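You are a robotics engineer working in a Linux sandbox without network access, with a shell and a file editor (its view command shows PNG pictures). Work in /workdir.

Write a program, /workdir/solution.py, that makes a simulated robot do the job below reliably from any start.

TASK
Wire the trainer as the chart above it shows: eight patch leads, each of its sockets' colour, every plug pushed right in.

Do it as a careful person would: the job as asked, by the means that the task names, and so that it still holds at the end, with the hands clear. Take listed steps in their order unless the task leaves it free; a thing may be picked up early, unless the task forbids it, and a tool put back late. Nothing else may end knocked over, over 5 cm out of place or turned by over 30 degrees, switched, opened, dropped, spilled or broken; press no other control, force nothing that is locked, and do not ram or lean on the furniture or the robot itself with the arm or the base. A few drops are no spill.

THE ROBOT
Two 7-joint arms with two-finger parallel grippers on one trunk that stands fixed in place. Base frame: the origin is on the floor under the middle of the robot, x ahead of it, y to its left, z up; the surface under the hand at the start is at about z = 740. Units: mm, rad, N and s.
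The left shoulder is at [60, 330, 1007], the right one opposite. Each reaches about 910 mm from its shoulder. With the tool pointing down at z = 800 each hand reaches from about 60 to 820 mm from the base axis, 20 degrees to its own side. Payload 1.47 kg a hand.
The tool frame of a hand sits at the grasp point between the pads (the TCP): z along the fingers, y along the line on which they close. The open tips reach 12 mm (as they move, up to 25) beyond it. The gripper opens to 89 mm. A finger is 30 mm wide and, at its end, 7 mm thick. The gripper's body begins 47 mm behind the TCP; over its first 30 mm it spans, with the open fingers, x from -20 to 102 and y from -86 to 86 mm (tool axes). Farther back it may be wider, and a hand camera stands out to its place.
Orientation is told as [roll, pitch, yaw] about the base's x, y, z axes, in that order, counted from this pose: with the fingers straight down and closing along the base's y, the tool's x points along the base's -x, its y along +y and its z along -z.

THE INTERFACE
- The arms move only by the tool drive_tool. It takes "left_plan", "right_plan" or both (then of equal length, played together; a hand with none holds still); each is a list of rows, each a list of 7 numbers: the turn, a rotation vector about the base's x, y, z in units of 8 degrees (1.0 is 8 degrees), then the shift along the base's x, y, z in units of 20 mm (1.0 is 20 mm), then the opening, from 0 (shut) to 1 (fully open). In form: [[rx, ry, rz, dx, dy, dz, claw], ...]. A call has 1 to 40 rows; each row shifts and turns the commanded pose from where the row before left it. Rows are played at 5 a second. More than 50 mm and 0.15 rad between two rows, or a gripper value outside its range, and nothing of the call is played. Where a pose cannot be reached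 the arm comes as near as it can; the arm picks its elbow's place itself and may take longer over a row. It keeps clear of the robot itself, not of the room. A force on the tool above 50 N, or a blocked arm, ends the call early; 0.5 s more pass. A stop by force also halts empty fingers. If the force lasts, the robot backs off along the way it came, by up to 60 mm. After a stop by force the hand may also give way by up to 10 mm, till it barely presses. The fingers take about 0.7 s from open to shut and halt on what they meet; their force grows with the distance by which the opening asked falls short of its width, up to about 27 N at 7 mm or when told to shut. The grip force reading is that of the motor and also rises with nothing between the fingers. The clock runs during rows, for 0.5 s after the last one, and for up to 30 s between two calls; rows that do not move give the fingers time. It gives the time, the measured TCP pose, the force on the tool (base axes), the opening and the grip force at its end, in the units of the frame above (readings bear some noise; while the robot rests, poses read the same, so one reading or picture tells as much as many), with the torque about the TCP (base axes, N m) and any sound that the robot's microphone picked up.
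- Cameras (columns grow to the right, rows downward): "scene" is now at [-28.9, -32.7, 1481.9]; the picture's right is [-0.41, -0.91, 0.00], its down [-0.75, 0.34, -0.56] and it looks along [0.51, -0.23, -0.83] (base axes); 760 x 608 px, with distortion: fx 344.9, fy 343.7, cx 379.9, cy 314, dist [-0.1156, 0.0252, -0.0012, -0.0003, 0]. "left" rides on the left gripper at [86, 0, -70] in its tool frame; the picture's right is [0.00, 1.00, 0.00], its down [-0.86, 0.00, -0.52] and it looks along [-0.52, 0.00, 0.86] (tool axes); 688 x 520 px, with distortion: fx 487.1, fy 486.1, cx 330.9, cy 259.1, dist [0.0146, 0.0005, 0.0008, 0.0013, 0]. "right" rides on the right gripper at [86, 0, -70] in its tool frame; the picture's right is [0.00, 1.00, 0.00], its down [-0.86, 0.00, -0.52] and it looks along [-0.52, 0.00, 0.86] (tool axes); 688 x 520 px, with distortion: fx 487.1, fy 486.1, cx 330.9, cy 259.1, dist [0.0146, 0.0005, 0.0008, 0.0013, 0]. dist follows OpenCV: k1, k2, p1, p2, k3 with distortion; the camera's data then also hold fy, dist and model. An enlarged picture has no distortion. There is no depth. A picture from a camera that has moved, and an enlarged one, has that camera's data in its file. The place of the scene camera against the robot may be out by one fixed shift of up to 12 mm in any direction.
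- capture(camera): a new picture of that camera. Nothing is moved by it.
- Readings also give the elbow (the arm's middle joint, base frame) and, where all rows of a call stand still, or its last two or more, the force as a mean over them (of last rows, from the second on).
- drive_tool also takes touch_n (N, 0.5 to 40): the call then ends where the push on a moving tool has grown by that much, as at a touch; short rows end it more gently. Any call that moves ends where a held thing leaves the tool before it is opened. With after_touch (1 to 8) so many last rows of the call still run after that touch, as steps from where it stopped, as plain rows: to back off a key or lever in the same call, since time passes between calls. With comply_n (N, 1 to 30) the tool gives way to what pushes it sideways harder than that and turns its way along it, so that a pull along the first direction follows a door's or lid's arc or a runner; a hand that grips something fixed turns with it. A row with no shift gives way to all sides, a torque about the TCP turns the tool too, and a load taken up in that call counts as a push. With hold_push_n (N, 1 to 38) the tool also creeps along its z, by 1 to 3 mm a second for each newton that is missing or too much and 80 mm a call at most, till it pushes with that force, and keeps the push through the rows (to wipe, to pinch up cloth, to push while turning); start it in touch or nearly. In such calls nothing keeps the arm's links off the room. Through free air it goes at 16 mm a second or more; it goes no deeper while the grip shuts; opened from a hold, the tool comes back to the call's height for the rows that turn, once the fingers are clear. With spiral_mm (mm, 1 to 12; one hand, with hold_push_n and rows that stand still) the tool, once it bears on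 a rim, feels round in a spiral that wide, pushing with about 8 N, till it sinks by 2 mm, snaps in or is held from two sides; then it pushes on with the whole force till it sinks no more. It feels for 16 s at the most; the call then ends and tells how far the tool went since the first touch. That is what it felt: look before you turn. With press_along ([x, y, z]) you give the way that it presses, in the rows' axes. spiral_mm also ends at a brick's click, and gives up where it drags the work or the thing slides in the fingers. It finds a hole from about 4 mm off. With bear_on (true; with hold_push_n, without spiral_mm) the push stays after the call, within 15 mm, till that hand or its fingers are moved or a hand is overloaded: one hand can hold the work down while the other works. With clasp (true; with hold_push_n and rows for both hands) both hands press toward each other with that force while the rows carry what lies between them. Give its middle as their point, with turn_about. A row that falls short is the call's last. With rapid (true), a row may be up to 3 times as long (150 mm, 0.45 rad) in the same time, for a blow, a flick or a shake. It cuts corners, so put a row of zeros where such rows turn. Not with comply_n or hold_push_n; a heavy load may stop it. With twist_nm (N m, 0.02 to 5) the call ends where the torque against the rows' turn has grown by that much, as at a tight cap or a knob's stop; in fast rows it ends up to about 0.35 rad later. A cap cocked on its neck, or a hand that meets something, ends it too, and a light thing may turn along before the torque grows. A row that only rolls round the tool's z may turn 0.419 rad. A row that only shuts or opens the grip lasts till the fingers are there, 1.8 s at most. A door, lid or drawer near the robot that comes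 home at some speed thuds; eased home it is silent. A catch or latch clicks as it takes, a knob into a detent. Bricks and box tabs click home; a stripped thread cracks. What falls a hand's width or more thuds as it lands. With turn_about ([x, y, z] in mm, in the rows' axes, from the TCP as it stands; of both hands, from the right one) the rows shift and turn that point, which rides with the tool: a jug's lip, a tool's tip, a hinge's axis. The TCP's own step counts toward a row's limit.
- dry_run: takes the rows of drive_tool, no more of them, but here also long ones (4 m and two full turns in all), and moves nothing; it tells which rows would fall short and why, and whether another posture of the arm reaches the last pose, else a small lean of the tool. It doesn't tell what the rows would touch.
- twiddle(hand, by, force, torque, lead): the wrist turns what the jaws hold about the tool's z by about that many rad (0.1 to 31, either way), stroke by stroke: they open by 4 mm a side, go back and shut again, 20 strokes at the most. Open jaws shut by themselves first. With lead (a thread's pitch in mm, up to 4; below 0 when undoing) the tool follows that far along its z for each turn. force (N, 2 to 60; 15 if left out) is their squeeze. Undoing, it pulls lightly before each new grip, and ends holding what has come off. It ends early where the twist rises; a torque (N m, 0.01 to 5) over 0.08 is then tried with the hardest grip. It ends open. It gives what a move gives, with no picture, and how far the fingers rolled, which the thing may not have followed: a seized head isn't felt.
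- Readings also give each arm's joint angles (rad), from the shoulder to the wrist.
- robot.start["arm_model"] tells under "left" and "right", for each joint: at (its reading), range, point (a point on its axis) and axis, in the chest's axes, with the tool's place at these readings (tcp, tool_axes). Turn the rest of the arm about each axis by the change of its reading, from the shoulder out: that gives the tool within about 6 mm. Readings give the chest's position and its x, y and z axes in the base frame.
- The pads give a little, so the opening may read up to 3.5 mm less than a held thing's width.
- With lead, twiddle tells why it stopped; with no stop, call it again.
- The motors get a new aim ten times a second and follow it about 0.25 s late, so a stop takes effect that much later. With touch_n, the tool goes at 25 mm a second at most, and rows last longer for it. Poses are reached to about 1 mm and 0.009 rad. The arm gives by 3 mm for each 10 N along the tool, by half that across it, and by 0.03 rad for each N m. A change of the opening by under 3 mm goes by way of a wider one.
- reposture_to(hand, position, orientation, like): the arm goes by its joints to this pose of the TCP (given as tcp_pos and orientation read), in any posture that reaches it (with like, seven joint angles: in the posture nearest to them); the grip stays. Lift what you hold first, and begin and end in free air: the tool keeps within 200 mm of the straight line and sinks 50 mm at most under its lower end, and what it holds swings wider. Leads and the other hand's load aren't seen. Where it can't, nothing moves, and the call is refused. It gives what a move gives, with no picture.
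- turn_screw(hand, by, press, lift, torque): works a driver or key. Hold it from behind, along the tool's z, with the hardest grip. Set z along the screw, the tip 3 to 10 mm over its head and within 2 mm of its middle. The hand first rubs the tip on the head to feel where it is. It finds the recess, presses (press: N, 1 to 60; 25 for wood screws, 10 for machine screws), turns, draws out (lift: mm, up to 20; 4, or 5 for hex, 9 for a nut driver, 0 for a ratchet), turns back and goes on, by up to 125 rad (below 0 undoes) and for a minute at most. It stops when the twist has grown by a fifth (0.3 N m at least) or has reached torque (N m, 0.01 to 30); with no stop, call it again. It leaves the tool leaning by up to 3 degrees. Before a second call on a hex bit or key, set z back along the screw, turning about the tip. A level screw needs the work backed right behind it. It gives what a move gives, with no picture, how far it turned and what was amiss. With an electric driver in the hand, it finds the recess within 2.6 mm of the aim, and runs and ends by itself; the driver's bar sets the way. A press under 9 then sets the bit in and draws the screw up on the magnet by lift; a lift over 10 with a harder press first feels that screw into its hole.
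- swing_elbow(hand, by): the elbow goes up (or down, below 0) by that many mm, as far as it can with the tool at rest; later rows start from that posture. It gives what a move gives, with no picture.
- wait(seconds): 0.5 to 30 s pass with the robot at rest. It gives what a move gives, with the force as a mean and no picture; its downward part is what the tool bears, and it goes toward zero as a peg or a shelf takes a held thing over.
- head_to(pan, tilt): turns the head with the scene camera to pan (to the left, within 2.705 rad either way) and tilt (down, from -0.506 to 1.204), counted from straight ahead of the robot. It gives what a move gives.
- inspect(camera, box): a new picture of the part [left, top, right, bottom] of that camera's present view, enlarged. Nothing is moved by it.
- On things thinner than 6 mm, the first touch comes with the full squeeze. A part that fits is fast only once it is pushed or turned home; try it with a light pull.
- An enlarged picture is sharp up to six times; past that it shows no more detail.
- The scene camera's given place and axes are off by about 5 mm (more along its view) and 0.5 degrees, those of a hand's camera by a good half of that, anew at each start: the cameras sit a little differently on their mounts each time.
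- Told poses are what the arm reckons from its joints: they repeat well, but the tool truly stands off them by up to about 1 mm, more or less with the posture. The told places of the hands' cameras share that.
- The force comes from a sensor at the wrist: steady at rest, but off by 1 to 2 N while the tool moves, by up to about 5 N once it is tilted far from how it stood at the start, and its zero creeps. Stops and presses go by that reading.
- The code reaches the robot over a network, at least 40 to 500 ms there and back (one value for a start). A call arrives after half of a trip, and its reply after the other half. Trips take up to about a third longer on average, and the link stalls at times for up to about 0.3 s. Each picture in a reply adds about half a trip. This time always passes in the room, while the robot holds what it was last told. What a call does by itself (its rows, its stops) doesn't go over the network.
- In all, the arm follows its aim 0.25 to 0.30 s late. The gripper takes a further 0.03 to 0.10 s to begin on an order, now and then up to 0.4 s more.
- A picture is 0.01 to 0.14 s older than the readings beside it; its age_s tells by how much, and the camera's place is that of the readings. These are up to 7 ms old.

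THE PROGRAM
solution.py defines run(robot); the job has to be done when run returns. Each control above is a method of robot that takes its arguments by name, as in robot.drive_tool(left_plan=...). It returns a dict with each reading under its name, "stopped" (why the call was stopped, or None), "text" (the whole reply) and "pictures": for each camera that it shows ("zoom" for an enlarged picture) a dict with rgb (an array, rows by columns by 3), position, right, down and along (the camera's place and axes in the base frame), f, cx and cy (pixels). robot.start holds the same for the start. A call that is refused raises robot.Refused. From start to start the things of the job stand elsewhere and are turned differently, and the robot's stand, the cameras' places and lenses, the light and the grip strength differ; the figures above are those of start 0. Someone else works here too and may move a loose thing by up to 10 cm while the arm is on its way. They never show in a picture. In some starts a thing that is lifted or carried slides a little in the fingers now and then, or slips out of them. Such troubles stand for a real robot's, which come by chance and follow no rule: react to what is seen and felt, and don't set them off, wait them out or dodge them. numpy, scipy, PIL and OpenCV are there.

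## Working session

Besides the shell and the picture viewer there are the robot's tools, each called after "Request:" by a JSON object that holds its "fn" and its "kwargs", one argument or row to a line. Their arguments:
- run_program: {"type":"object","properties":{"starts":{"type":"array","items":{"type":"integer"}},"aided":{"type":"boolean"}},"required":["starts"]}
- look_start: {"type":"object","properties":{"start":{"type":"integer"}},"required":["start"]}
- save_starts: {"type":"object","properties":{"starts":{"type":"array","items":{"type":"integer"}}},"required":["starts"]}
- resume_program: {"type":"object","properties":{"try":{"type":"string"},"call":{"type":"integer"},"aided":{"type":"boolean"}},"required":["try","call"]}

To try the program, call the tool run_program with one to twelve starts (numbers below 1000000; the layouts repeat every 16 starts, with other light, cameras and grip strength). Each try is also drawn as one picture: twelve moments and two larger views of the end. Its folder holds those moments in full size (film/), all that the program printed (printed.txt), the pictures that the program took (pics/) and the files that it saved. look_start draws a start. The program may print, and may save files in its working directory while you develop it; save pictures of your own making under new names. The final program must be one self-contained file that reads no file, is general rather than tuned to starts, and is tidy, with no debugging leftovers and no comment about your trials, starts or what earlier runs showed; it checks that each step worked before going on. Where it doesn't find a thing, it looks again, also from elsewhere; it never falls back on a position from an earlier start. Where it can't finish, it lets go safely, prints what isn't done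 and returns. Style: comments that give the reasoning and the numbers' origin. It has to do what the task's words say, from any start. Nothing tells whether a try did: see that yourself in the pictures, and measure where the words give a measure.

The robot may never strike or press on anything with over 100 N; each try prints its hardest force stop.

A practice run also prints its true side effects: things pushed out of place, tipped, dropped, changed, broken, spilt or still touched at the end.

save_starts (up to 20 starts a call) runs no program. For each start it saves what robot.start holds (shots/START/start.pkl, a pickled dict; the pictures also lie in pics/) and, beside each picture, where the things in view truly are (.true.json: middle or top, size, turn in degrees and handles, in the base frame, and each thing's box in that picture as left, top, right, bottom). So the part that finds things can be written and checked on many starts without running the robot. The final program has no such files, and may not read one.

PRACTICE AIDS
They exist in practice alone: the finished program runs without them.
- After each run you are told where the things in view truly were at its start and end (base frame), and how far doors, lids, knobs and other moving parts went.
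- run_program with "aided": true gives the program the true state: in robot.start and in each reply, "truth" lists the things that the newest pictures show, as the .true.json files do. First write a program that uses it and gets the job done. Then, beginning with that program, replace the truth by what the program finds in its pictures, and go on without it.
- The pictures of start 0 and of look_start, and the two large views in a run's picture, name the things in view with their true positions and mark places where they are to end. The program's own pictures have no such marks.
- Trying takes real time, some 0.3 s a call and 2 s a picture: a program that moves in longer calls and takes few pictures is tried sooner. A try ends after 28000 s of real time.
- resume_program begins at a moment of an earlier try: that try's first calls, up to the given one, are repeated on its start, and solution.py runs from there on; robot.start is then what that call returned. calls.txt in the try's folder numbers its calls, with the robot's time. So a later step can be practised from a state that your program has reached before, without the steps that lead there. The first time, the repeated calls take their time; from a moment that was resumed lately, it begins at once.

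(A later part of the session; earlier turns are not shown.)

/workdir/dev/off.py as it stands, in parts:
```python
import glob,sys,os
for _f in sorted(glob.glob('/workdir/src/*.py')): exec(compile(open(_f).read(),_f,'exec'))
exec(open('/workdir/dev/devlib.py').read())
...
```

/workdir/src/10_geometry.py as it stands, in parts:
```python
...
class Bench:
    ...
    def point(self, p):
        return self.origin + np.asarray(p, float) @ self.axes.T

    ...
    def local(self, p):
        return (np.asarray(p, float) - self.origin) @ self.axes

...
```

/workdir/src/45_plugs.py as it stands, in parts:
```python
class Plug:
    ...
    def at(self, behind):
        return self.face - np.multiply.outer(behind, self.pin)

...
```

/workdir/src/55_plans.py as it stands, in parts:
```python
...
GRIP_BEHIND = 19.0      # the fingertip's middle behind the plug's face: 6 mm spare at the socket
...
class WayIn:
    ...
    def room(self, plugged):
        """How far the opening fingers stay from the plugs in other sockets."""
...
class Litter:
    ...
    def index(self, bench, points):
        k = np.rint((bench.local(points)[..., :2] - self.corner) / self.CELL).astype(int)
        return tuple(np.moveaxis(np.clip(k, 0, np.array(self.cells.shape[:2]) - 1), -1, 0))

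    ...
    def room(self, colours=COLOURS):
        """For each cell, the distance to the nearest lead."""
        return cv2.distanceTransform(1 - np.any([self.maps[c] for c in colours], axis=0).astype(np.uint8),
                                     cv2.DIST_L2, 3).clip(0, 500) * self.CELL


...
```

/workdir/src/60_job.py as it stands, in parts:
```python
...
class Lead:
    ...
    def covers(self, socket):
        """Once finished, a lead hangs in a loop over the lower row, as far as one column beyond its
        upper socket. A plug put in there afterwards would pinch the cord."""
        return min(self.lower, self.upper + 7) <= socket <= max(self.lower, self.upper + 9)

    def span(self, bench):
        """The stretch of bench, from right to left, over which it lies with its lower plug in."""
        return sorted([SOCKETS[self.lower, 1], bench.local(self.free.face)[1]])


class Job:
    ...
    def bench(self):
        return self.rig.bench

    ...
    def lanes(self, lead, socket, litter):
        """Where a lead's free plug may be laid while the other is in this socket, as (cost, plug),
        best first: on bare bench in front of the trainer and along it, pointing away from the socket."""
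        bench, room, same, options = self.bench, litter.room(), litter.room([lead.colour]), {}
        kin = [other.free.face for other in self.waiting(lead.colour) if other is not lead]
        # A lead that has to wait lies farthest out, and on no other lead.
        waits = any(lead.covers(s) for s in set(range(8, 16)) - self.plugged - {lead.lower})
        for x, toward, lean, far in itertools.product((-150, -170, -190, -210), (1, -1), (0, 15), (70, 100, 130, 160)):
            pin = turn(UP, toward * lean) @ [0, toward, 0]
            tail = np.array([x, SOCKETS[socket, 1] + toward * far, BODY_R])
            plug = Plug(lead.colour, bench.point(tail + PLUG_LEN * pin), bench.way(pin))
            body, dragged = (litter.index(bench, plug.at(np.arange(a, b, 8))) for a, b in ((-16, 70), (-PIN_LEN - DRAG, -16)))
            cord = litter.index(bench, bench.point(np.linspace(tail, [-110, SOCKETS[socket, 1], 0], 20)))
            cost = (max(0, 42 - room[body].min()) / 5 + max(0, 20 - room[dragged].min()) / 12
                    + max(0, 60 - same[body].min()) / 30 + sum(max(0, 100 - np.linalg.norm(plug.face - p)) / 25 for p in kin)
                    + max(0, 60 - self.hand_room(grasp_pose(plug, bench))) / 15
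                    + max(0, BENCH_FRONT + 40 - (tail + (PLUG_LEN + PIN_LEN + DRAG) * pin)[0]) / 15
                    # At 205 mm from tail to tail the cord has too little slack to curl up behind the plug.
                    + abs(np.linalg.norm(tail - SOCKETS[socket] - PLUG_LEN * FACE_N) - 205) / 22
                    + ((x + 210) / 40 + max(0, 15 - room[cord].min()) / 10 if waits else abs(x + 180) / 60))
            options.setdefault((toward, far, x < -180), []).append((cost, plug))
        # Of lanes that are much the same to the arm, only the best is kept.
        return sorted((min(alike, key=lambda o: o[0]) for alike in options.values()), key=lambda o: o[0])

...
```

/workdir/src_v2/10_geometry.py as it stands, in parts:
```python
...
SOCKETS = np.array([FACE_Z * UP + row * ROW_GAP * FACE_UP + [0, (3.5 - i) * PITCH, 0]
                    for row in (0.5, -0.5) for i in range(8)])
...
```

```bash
                DEV_log("lay", self.bench.local(plug.face), round(laying.cost, 1), self.bench.local(laying.free.face), laying.free.pin, "heading", laying.lay[0][1] @ usual_hold(None).pin)  # DEV
                self.take(plug, laying.plan, 1.5 * CROWDED)
                self.litter = self.litter.without(self.bench, plug)
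                self.lay_and_insert(lead, laying, way)
                # Before anything else is laid beside it, it is noted where the free plug came to lie.
                if self.next_lead() is not lead:
                    self.find_free_plug(lead)
                return
            if self.bring_out(sorted(found, key=trouble), lambda place: self.plan_lead(lead, place, way, seconds)):
                raise Setback("a lead had to be moved first")
        raise Setback("no %s lead could be taken" % lead.colour)

    def bring_out(self, plugs, usable):
        """None of these plugs can be taken as it lies: move one, or the lead that lies on it."""
        def moved(plug, least):
            return self.failures(plug) < 3 and any(self.move_plug(
                hand, plug, self.places(hand, plug, least), lambda place: plug not in plugs or usable(place))
                for hand in self.at_work())

        if any(plug.crowding <= CROWDED and moved(plug, 80) for plug in plugs):
            return True
        near = self.litter.index(self.bench, np.array([
            p.at(np.arange(10, 40, 3))[:, None] + np.arange(-20, 21, 3)[:, None] * np.cross(UP, p.pin) for p in plugs]))
        for other in sorted(self.litter.plugs, key=lambda p: p.crowding):
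            if other.crowding <= CROWDED and other not in plugs and not self.owned(other) \\
                    and self.litter.joined(self.bench, other)[0][near].any() and moved(other, 170):
                return True
        return any(plug.crowding > CROWDED and moved(plug, 80) for plug in plugs)

    # ---- a lead's second end ----

    def find_free_plug(self, lead):
        """Note where the free plug of a lead with one plug in lies. False if it isn't found.

        Other plugs of its colour may lie near it. It is one that wasn't known as a loose lead's, to
        which the colour runs on from the socket, and near where it should be. Waiting leads of the
        same colour claim their own plugs by the same signs."""
        bench, loose = self.bench, [p for p in self.litter.plugs if not self.owned(p)]

        def doubts(owner, view, found):
            seated = seated_plug(bench, self.anchor(owner), lead.colour)
            return [min(150, np.linalg.norm(p.face - owner.free.face)) + 100 * (1 - p.outline)
                    + [0, 70, 1000][any(p.matches(q) for q in loose) + (not tied)]
                    + 1000 * (np.linalg.norm(p.at(PLUG_LEN) - seated.at(PLUG_LEN)) > CORD_LEN + 10)
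                    for p, tied in zip(found, tied_to(view, seated, found))]

        socket = SOCKETS[self.anchor(lead)]
        middle = (socket + PLUG_LEN * FACE_N + 2 * bench.local(lead.free.face))[:2] / 3
        # A doubtful plug is accepted only when three pictures have shown no better one.
        for spot, distance, tilts, limit in ((middle, 350, (10, 25), 150), (middle, 440, (30, 15), 150),
                                             ((-110, socket[1]), 470, (10, 25), 1000)):
            view, found = self.survey(self.at_work()[0], spot, distance, tilts=tilts)
            found = [p for p in found if p.colour == lead.colour and p.outline > 0.5]
            if found:
                owners = [o for o in self.waiting(lead.colour) if o is lead or view.shows(o.free.at(15), 20)]
                table = np.array([doubts(owner, view, found) for owner in owners])
                DEV_log("free plug doubts", [o.lower for o in owners], table.round().tolist())  # DEV
                claims = {owners[i]: found[j] for i, j in zip(*linear_sum_assignment(table))
                          if table[i, j] < (limit if owners[i] is lead else 150)}
                for owner, plug in claims.items():
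                    DEV_log("free plug", owner.lower, bench.local(plug.face), plug.pin, "expected", bench.local(owner.free.face), owner.free.pin)  # DEV
                    owner.free = plug
                if lead in claims:
                    return True
        return False

    def tail(self, socket):
        return seated_plug(self.bench, socket).at(PLUG_LEN)

    def carrying_poses(self, plug, way):
        return [shifted(grasp_pose(plug, self.bench), 40 * UP), hanging_pose(self.bench, way.ready(plug), plug.pin, READY)]

    def plan_carrying(self, plug, way, anchor):
        """A plan for taking the free plug of the lead in socket `anchor` to another socket."""
        plan = self.plan_taking(way.hand, plug, lambda grasp: self.carrying_poses(plug, way))
        return self.rig.link(plan, way.plan, self.tail(anchor))

    def lay_again(self, lead, seconds):
        """The free plug can't be taken: pull the other one out, lift the lead and lay it anew."""
        rig, bench, held, anchor = self.rig, self.bench, usual_hold(lead.colour), self.anchor(lead)
        litter = self.litter.without(bench, lead.free, 0)
        for way, heading in itertools.product(self.ways_in(anchor, HANDS[int(SOCKETS[anchor, 1] < 0)]), HEADINGS):
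            standoff, seated, seen, clear = way.in_and_out(held)
            level, top = (hanging_pose(bench, way.ready(lead.free), bench.way(turn(UP, -SIDE[way.hand] * heading)[:, 0]), height)
                          for height in (READY, HANG + 30))
            laying = self.plan_laying(lead, rig.plan(way.hand, [level, top]), [top], way, seconds, litter)
            if laying:
                plan = rig.link(rig.plan(way.hand, [clear, seen, seated, standoff, way.entry()], keep=30), laying.plan, level[0])
                if plan.cost < 9:
                    DEV_log("lay again", round(laying.cost, 1), self.bench.local(laying.free.face), laying.free.pin)  # DEV
                    self.unplug(way, plan)
                    self.litter = litter
                    self.go(way.hand, [standoff, way.entry()], 100)
                    rig.swivel(laying.plan, level[0])
                    self.lay_and_insert(lead, laying, way)
                    return

    def second_end(self, lead):
        anchor = self.anchor(lead)
        plug = self.find_free_plug(lead) and lead.free
        ways = self.ways_in(lead.upper + lead.lower - anchor, self.at_work()[0])
        if plug:
            # Its own cord may pass under it, and does no harm there.
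            for way in ways if plug.crowding < 2.5 * CROWDED and self.failures(plug) < 2 else ():
                plan = self.plan_carrying(plug, way, anchor)
                if plan.cost < 9:
                    self.take(plug, plan, 2.5 * CROWDED)
                    self.litter = self.litter.without(self.bench, plug, 0)
                    self.go(way.hand, self.carrying_poses(plug, way), 140)
                    self.rig.swivel(way.plan, self.tail(anchor))
                    self.insert(way)
                    return
            lanes = self.lanes(lead, anchor, self.litter.without(self.bench, plug, 0))
            for way, hand in itertools.product(ways, self.at_work()) if self.failures(plug) < 4 else ():
                place = self.move_plug(hand, plug, lanes, lambda p: self.plan_carrying(p, way, anchor).cost < 6)
                if place:
                    self.litter, lead.free = self.litter.without(self.bench, plug, 0), place
                    raise Setback("the free plug had to be moved first")
        self.lay_again(lead, ways)
        raise Setback("the free %s plug couldn't be taken as it lay" % lead.colour)

    # ---- the whole job ----

    def next_lead(self):
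        """Each hand fills its half of the lower row from the middle outward, so that it always comes
        in over empty sockets. A lead is finished as soon as its loop will cover no empty socket,
        and no later lead lies across it."""
        todo = [lead for lead in self.leads if not {lead.upper, lead.lower} <= self.plugged and lead.setbacks < PATIENCE]
        waiting = [lead for lead in self.waiting() if lead in todo]
        fresh = sorted((lead for lead in todo if lead not in waiting),
                       key=lambda lead: (SOCKETS[lead.lower, 1] > 0, abs(SOCKETS[lead.lower, 1])))
        later = []
        for lead in reversed(waiting):
            low, high = lead.span(self.bench)
            if not any(lead.covers(other.lower) for other in fresh) and not any(a < high and low < b for a, b in later):
                return lead
            later.append((low, high))
        return (fresh + [None])[0]

    def get_clear(self, lead):
        """After a setback: put down what is held, and take the fingers out of the leads."""
        rig = self.rig
        for hand in set(HANDS) - rig.parked:
            if self.holding(hand):
                self.attempt(self.set_aside, hand, lead, tidy=False)
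            if rig.claw[hand] == 0:
                rig.grip(hand, RELEASE)
            pose = rig.pose(hand)
            if self.bench and self.bench.gap(pose[0]) < 70:
                back = shifted(pose, -55 * pose[1][:, 2] + 10 * UP)
                rig.drive(hand, [back], 60)
                rig.drive(hand, [shifted(back, 50 * UP)], 80)

    def attempt(self, step, *args, tidy=True):
        """Do a step. False after a setback."""
        try:
            step(*args)
            return True
        except Setback as setback:
            DEV_log("SETBACK", setback)  # DEV
            self.trouble = setback
            if tidy:
                self.attempt(self.get_clear, *(args or [None]), tidy=False)
            return False

    def look_round(self):
        """The right hand works first, and may lay a plug on the left: see what lies there."""
        self.begin("left")
        self.survey("left", (-80, 230))

    def wire(self):
        while self.next_lead():
            lead = self.next_lead()
            DEV_log("=== lead", lead.upper, lead.lower, self.anchor(lead))  # DEV
            lead.setbacks += not self.attempt(self.first_end if self.anchor(lead) is None else self.second_end, lead)
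            DEV_shot(self)  # DEV
            # A plug that is pulled out pops.
            if "pop" in self.rig.sounds or not self.next_lead():
                self.attempt(self.check_sockets)

    def run(self):
        if all(any(self.attempt(step) for _ in range(3)) for step in (self.find_bench, self.learn_chart)):
            self.attempt(self.look_round)
            self.wire()
        for hand in HANDS if self.bench else ():
            any(self.attempt(self.park, hand, tidy=False) for _ in range(2))
        DEV_shot(self)  # DEV
        empty = sorted(set(range(16)) - self.plugged)
        if empty:
            print("Not done: no plug in " + ", ".join("%s socket %d" % (("upper", "lower")[s // 8], s % 8 + 1) for s in empty)
                  + " (counted from the left). Last trouble: %s." % self.trouble)
        else:
            print("All eight leads are in.")


def run(robot):
    Job(robot).run()
'''
open('src/60_job.py','w').write(head+find+bench+sock+first)
def sub(f,a,b):
    s=open(f).read(); assert s.count(a)==1,(f,a,s.count(a)); open(f,'w').write(s.replace(a,b))
sub('src/55_plans.py','''DRAG = 70.0 ''','''HEADINGS = (45, 0, 90)  # of a held plug as its lead is laid, in degrees from the wall toward the middle
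PATIENCE = 10           # setbacks after which a lead is given up
DRAG = 70.0 ''')
f='src/40_trainer.py'
s=open(f).read(); i=s.index('def read_chart'); s=s[:i]+s[i:].replace('return None','return []').replace('else None','else []').replace("or None if it can't be read","none if it can't be read"); open(f,'w').write(s)
EOF
cat > dev/feas.py <<'EOF'
exec(open('/workdir/dev/off.py').read())
B=pickle.load(open('/workdir/tmp/benches.pkl','rb')); P=pickle.load(open('/workdir/tmp/plugs.pkl','rb'))
PAIRS=[(0,9),(1,8),(2,11),(3,13),(4,10),(5,14),(6,15),(7,12)]
def fake(s):
    st=start(s); job=Job.__new__(Job); rig=job.rig=Rig.__new__(Rig)
    rig.now=dict(st); rig.arms={h:Arm(st,h) for h in HANDS}; rig.parked=set(); rig.cords=np.zeros((0,4)); rig.bench=Bench([*B[s][0][:2],740],B[s][1]); rig.aim={}
    job.litter=Litter(); job.plugged=set(); job.colours=cols; job.failed=[]; job.begun=[]; job.leads=[Lead(u,l,cols[l]) for u,l in PAIRS]
    plugs=[Plug(*p) for side in P[s] for p in side]
    job.litter.plugs=plugs
    for p in plugs:
        m=min((q for q in plugs if q is not p and q.colour==p.colour),key=lambda q:abs(np.linalg.norm(q.face-p.face)-38)+50*(1-q.pin@p.pin))
        pts=np.vstack([p.at(np.arange(-10,150,1.0)),np.linspace(p.at(150),m.at(150),40)])
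        for o in (-2,0,2): job.litter.maps[p.colour][job.litter.index(job.bench,pts+[o,0,0])]=True
    return job
EOF
cat > dev/lanes.py <<'EOF'
exec(open('/workdir/dev/feas.py').read())
DEV['file']='/dev/null'
ims=[]
C={'red':(0,0,255),'green':(0,160,0),'yellow':(0,200,220),'blue':(255,0,0)}
for s in map(int,sys.argv[2:]):
    job=fake(s); b=job.bench; out=[]; t=time.time()
    P2=lambda p:(int(450-b.local(p)[1]),int(200-b.local(p)[0]))
    im=np.full((460,900,3),255,np.uint8); cv2.rectangle(im,(450-184,80),(450+184,268),(128,128,128),1); cv2.line(im,(0,455),(900,455),(0,0,0))
    for c,m in job.litter.maps.items():
        for q in job.litter.cells[m]: cv2.circle(im,P2(b.point(q)),1,C[c])
    for p in job.litter.plugs: cv2.line(im,P2(p.at(5)),P2(p.at(28)),C[p.colour],12)
    drawn={}
    while job.next_lead():
        lead=job.next_lead(); upper,lower=lead.upper,lead.lower
        if job.anchor(lead) is not None:
            ways=job.ways_in(upper,HANDS[lower>11]); c=[job.plan_carrying(lead.free,w,lower).cost for w in ways]
            out.append(f"T{upper}:"+"/".join("%.1f"%x for x in c))
            job.litter.maps[lead.colour][drawn[lower]]=False; job.set_plugged(job.plugged|{upper}); continue
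        hand=HANDS[lower>11]
        way=job.ways_in(lower,hand)[0]; second=job.ways_in(upper,way.hand)
        c=sorted([p for p in job.litter.plugs if p.colour==cols[lower] and (job.bench.local(p.face)[1]>0)==(hand=="left")],key=lambda p:abs(job.bench.local(p.face)[1])/200+max(0,job.bench.local(p.face)[0]+100)/100)
        r=None
        for p in c[:2]:
            r=job.plan_lead(lead,p,way,second)
            if r: break
        if c: job.litter=job.litter.without(job.bench,p); cv2.putText(im,str(lower),P2(p.at(-25)),0,0.45,(0,0,0),1)
        lead.free=r.free if r else job.lanes(lead,lower,job.litter)[0][1]
        hd=r and round(np.degrees(np.arctan2(*(r.lay[0][1]@usual_hold(None).pin)[1::-1])))
        out.append(f"B{lower-8}:"+(f"{r.cost:.1f}/{r.plan.cost:.1f}h{hd}" if r else "NONE"))
        f=lead.free; root=b.point([-110,SOCKETS[lower,1],0])
        drawn[lower]=job.litter.index(b,np.vstack([f.at(np.arange(-10,45,1.)),np.linspace(f.at(45),root,200)])); job.litter.maps[lead.colour][drawn[lower]]=True
        cv2.line(im,P2(f.at(0)),P2(f.at(42)),(255,0,255),3); cv2.line(im,P2(f.at(42)),P2(root),(255,0,255),1); cv2.putText(im,f"{lower}",P2(f.at(0)),0,0.45,(255,0,255),1)
        job.begun.append(lead); job.set_plugged(job.plugged|{lower})
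    print(s," ".join(out),f"{time.time()-t:.0f}s",flush=True)
    cv2.putText(im,str(s),(60,130),0,1,(0,0,0),2); ims.append(im[100:,50:850])
cv2.imwrite('/workdir/tmp/'+sys.argv[1],np.vstack([np.hstack(ims[i:i+2]) for i in range(0,len(ims),2)]))
EOF
export OMP_NUM_THREADS=1 OPENBLAS_NUM_THREADS=1; (timeout 560 python dev/lanes.py a.png 0 1 2 3 4 5 6 7 > tmp/l1.txt 2>&1 & timeout 560 python dev/lanes.py b.png 8 9 10 11 12 13 14 15 > tmp/l2.txt 2>&1; wait); cat tmp/l1.txt tmp/l2.txt
```

```text
0 B4:3.4/2.8h90 B5:6.4/2.8h90 B6:1.8/1.1h90 T5:2.9/inf B7:1.8/1.8h45 T6:1.3 B3:9.6/2.4h-90 B2:13.0/2.3h-90 T4:0.4/1.7 B1:2.5/1.9h-90 B0:NONE T1:0.3/6.1 T0:0.3/9.9 T2:0.3/3.5 T3:3.2/inf T7:4.6 9s
1 B4:0.8/1.0h45 B5:4.6/3.6h90 B6:1.7/2.3h45 T5:0.3/3.3 B7:2.9/5.0h90 T6:0.4/2.1 B3:8.2/1.7h-90 B2:10.9/2.6h-90 T4:inf/0.3 B1:2.3/1.3h-45 B0:NONE T1:0.7/3.2 T0:0.2/1.4 T2:0.2/4.0 T3:inf/0.3 T7:0.2/1.7 7s
2 B4:4.7/3.0h45 B5:3.4/1.2h90 B6:4.7/0.6h90 T5:inf/2.2 B7:NONE T6:inf/1.9 B3:2.4/1.4h-45 B2:3.7/1.0h-90 T4:2.5 T3:3.5 T7:inf/inf B1:2.4/0.1h-45 B0:1.6/1.2h-90 T1:0.8 T0:1.7 T2:1.2 8s
3 B4:1.9/2.5h46 B5:4.5/5.7h91 B6:4.4/6.3h91 T5:12.0/0.5 B7:NONE T6:0.5/8.9 B3:7.2/4.5h-44 B2:7.2/3.9h-89 T4:inf T3:8.8 T7:0.6/inf B1:2.4/3.4h-89 B0:NONE T1:0.3 T0:0.2 T2:0.6 11s
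4 B4:6.9/1.8h90 B5:6.1/3.4h90 B6:1.3/1.9h45 T5:0.3/inf B7:2.7/4.7h90 T6:0.3/inf B3:1.2/1.3h-45 B2:1.6/1.2h-45 T4:0.1/inf B1:2.3/1.8h-90 B0:3.2/1.2h-90 T1:1.2/inf T0:0.1/inf T2:0.2/3.4 T3:3.9/0.2 T7:0.3/9.9 7s
5 B4:2.4/0.9h45 B5:5.2/5.3h90 B6:1.1/1.6h90 T5:0.2/3.6 B7:NONE T6:0.2/1.9 B3:12.4/6.1h-90 B2:5.1/2.9h-45 T4:0.2/9.9 B1:2.8/4.5h-45 T2:16.8/0.4 T3:2.9/0.2 T7:0.2/4.5 B0:1.8/1.7h-90 T1:0.3/9.8 T0:0.9/1.3 8s
6 B4:1.2/1.6h90 B5:2.7/1.8h0 B6:2.2/2.0h45 T5:13.5/0.4 B7:2.1/1.6h90 T6:1.2/4.2 B3:1.9/1.8h-90 B2:4.0/1.4h-45 T4:0.3/3.3 T3:0.1/9.9 T7:0.2/1.4 B1:2.0/2.5h-45 B0:3.4/5.5h-90 T1:0.1/9.9 T0:0.2/2.4 T2:0.3/2.4 8s
7 B4:4.0/0.8h89 B5:3.1/1.3h44 B6:1.7/1.9h44 T5:0.3/inf B7:NONE T6:0.4/4.9 B3:7.3/1.7h-91 B2:8.6/3.2h-91 T4:8.1/1.3 T3:0.3/3.4 T7:0.3/9.9 B1:3.8/1.6h-46 B0:1.7/1.2h-91 T1:1.9/inf T0:3.5/3.0 T2:inf/inf 6s
8 B4:1.3/1.7h45 B5:4.7/6.6h90 B6:4.4/2.0h90 T5:0.4/9.9 B7:2.5/3.2h45 T6:0.3/9.9 B3:8.0/2.6h-45 B2:5.7/3.3h-90 T4:9.9/1.2 T3:0.5/9.9 T7:0.3/inf B1:2.1/0.8h-45 B0:1.4/1.9h-90 T1:0.1/inf T0:0.1 T2:0.1/inf 8s
9 B4:4.0/5.2h45 B5:7.3/6.6h90 B6:1.3/1.8h0 T5:0.1/inf B7:NONE T6:0.1/inf T7:inf/1.7 B3:1.7/2.5h-45 B2:1.7/1.8h-45 T4:0.3/9.9 T3:0.3/10.0 B1:4.5/7.6h-90 B0:4.7/7.9h-90 T1:0.2/8.6 T0:0.2/inf T2:0.3/inf 9s
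10 B4:2.1/2.9h90 B5:4.8/2.6h90 B6:6.8/5.7h90 T5:2.0/9.9 B7:NONE T6:0.7/9.9 B3:1.2/1.8h-45 B2:1.5/1.4h-45 T4:0.1 T3:5.6 T7:0.5/inf B1:1.5/1.7h-45 B0:NONE T1:0.4 T0:0.3 T2:0.3 8s
11 B4:4.7/4.1h44 B5:4.1/3.5h89 B6:3.3/5.6h89 T5:0.5/11.9 B7:2.2/2.5h44 T6:0.8/inf B3:1.7/0.5h-46 B2:10.5/4.5h-91 T4:0.3/inf B1:3.5/4.1h-91 B0:4.8/3.4h-46 T1:0.2/inf T0:0.4 T2:0.7/13.9 T3:0.5 T7:0.6/inf 13s
12 B4:5.3/5.9h90 B5:12.8/7.5h90 B6:10.0/3.2h45 T5:9.0/0.6 B7:3.4/5.9h90 T6:0.4/inf B3:3.6/1.5h-45 B2:4.6/6.4h-90 T4:11.9/0.7 B1:4.3/5.8h-90 B0:NONE T1:0.4/12.2 T0:0.4 T2:0.7/11.9 T3:inf/0.7 T7:inf 13s
13 B4:4.3/1.6h90 B5:7.3/1.0h90 B6:1.8/1.0h90 T5:0.5/3.3 B7:NONE T6:0.4/4.5 B3:1.2/0.9h-90 B2:2.2/1.0h-45 T4:0.1/inf T3:2.2 T7:inf/inf B1:1.3/1.1h-45 B0:1.1/0.8h-45 T1:0.1 T0:0.5 T2:1.4 8s
14 B4:1.6/2.1h45 B5:2.8/1.1h90 B6:3.0/3.4h45 T5:4.4/1.6 B7:3.6/4.9h90 T6:5.3/1.4 B3:6.1/4.6h-90 B2:9.7/1.1h-45 T4:0.3/3.5 B1:NONE B0:NONE T1:1.1/0.4 T0:0.6/1.3 T2:0.3/2.3 T3:2.4/0.4 T7:1.0/0.5 18s
15 B4:4.0/5.8h90 B5:5.3/5.1h90 B6:2.7/3.5h90 T5:0.7/inf B7:3.3/5.6h90 T6:0.6/inf B3:4.4/4.5h-90 B2:8.4/3.9h-45 T4:0.4 B1:3.0/3.3h-90 B0:NONE T1:0.4/inf T0:0.2 T2:0.7 T3:0.5 T7:0.5/inf 11s
```

View /workdir/tmp/a.png

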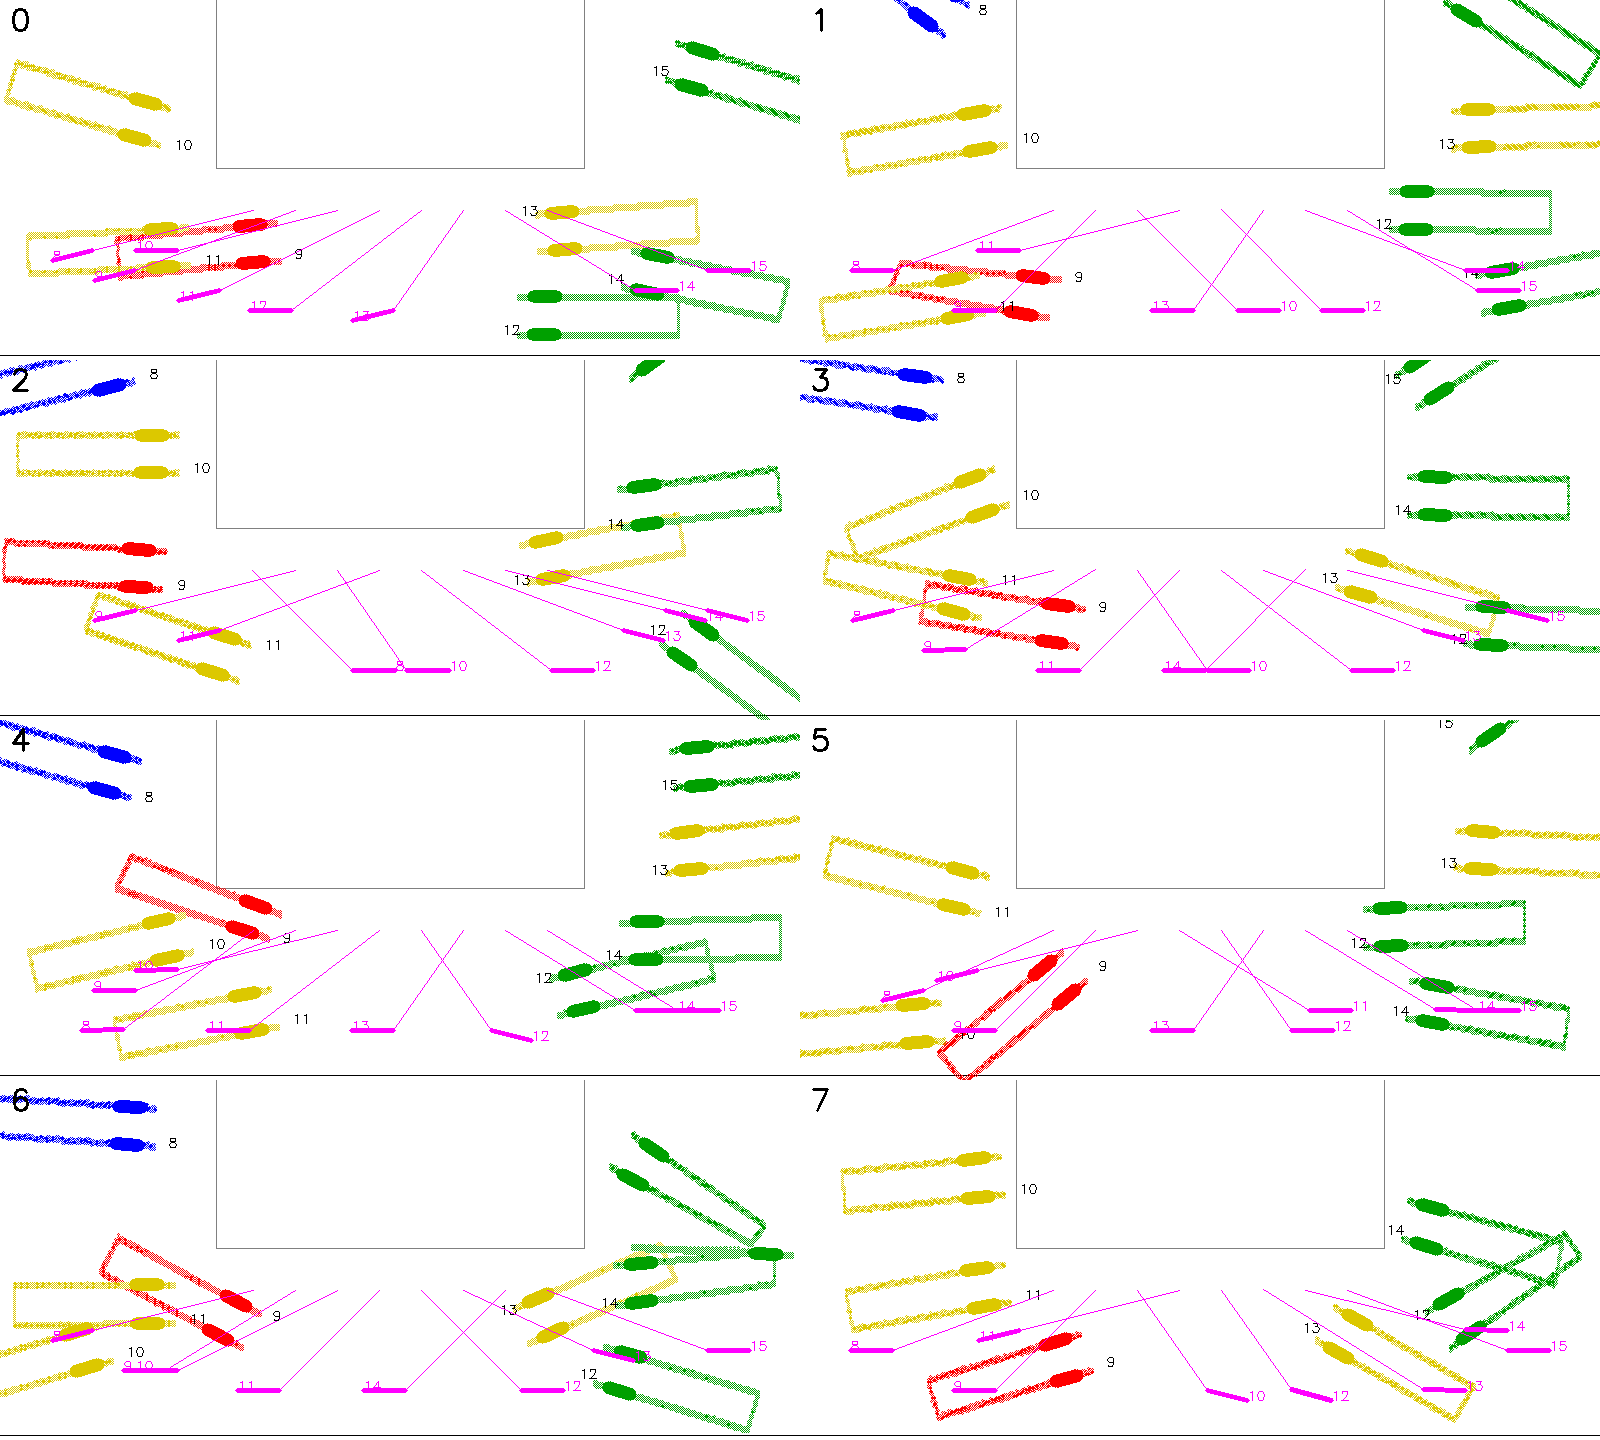

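View /workdir/tmp/b.png

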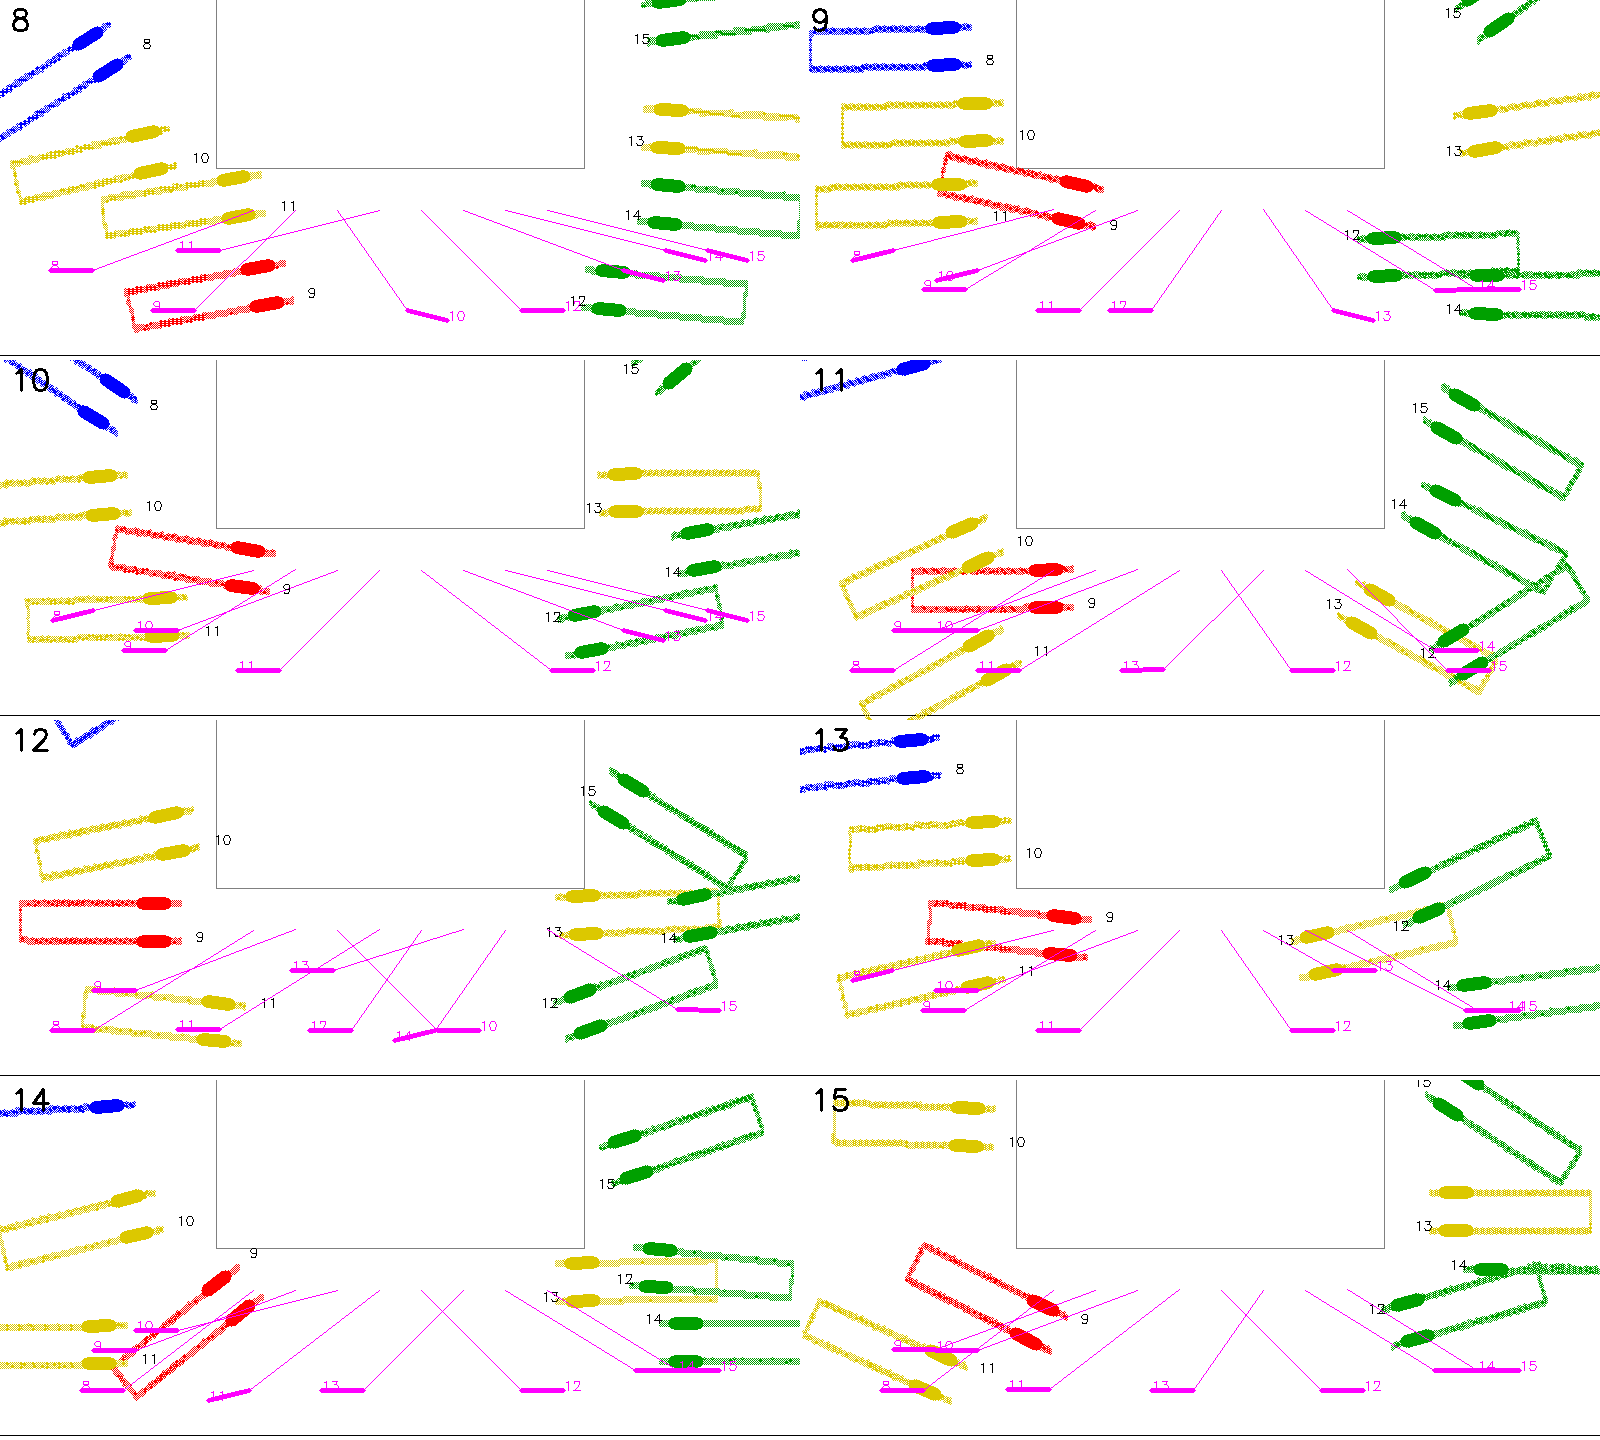

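```bash
cd /workdir; cat > dev/ed.py <<'EOF'
def sub(f,a,b):
    f='/workdir/src/'+f; s=open(f).read(); assert s.count(a)==1,(f,a,s.count(a)); open(f,'w').write(s.replace(a,b))
J='60_job.py'
EOF
python - <<'EOF'
exec(open('dev/ed.py').read())
sub(J,'''
    def span(self, bench):
        """The stretch of bench, from right to left, over which it lies with its lower plug in."""
        return sorted([SOCKETS[self.lower, 1], bench.local(self.free.face)[1]])
''','')
sub(J,'''A lead is finished as soon as its loop will cover no empty socket,
        and no later lead lies across it."""''','''A lead is finished as soon as its loop will cover no empty socket,
        the one that lies on top first."""''')
sub(J,'''        later = []
        for lead in reversed(waiting):
            low, high = lead.span(self.bench)
            if not any(lead.covers(other.lower) for other in fresh) and not any(a < high and low < b for a, b in later):
                return lead
            later.append((low, high))
        return (fresh + [None])[0]
''','''        ready = [lead for lead in reversed(waiting) if not any(lead.covers(other.lower) for other in fresh)]
        return (ready + fresh + [None])[0]
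''')
sub(J,'''            cord = litter.index(bench, bench.point(np.linspace(tail, [-110, SOCKETS[socket, 1], 0], 20)))
''','''            cord = bench.point(np.linspace(tail, [-110, SOCKETS[socket, 1], 0], 20))
            covered = sum(np.linalg.norm(cord - p.at(GRIP_BEHIND), axis=1).min() < 30 for p in litter.plugs)
''')
sub(J,'''max(0, 15 - room[cord].min()) / 10 if waits''','''max(0, 15 - room[litter.index(bench, cord)].min()) / 15 + 1.5 * covered\n                       if waits''')
s=open('dev/lanes.py').read()
s=s.replace("job.litter.maps[lead.colour][drawn[lower]]=False;","job.litter.maps[lead.colour][drawn[lower]]=False; job.litter.plugs.remove(lead.free);").replace("job.begun.append(lead);","job.begun.append(lead); job.litter.plugs.append(f);")
open('dev/lanes.py','w').write(s)
EOF
export OMP_NUM_THREADS=1 OPENBLAS_NUM_THREADS=1; (timeout 560 python dev/lanes.py a.png 0 1 2 3 4 5 6 7 > tmp/l1.txt 2>&1 & timeout 560 python dev/lanes.py b.png 8 9 10 11 12 13 14 15 > tmp/l2.txt 2>&1; wait); cat tmp/l1.txt tmp/l2.txt; python -c "
import cv2,numpy as np
a=np.hstack([cv2.imread('tmp/a.png'),cv2.imread('tmp/b.png')]); cv2.imwrite('tmp/a.png',cv2.resize(a,None,fx=0.6,fy=0.6,interpolation=cv2.INTER_AREA))"
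```

```text
Traceback (most recent call last):
  File "/workdir/dev/lanes.py", line 18, in <module>
    job.litter.maps[lead.colour][drawn[lower]]=False; job.litter.plugs.remove(lead.free); job.set_plugged(job.plugged|{upper}); continue
                                                      ~~~~~~~~~~~~~~~~~~~~~~~^^^^^^^^^^^
ValueError: list.remove(x): x not in list
Traceback (most recent call last):
  File "/workdir/dev/lanes.py", line 18, in <module>
    job.litter.maps[lead.colour][drawn[lower]]=False; job.litter.plugs.remove(lead.free); job.set_plugged(job.plugged|{upper}); continue
                                                      ~~~~~~~~~~~~~~~~~~~~~~~^^^^^^^^^^^
ValueError: list.remove(x): x not in list
```

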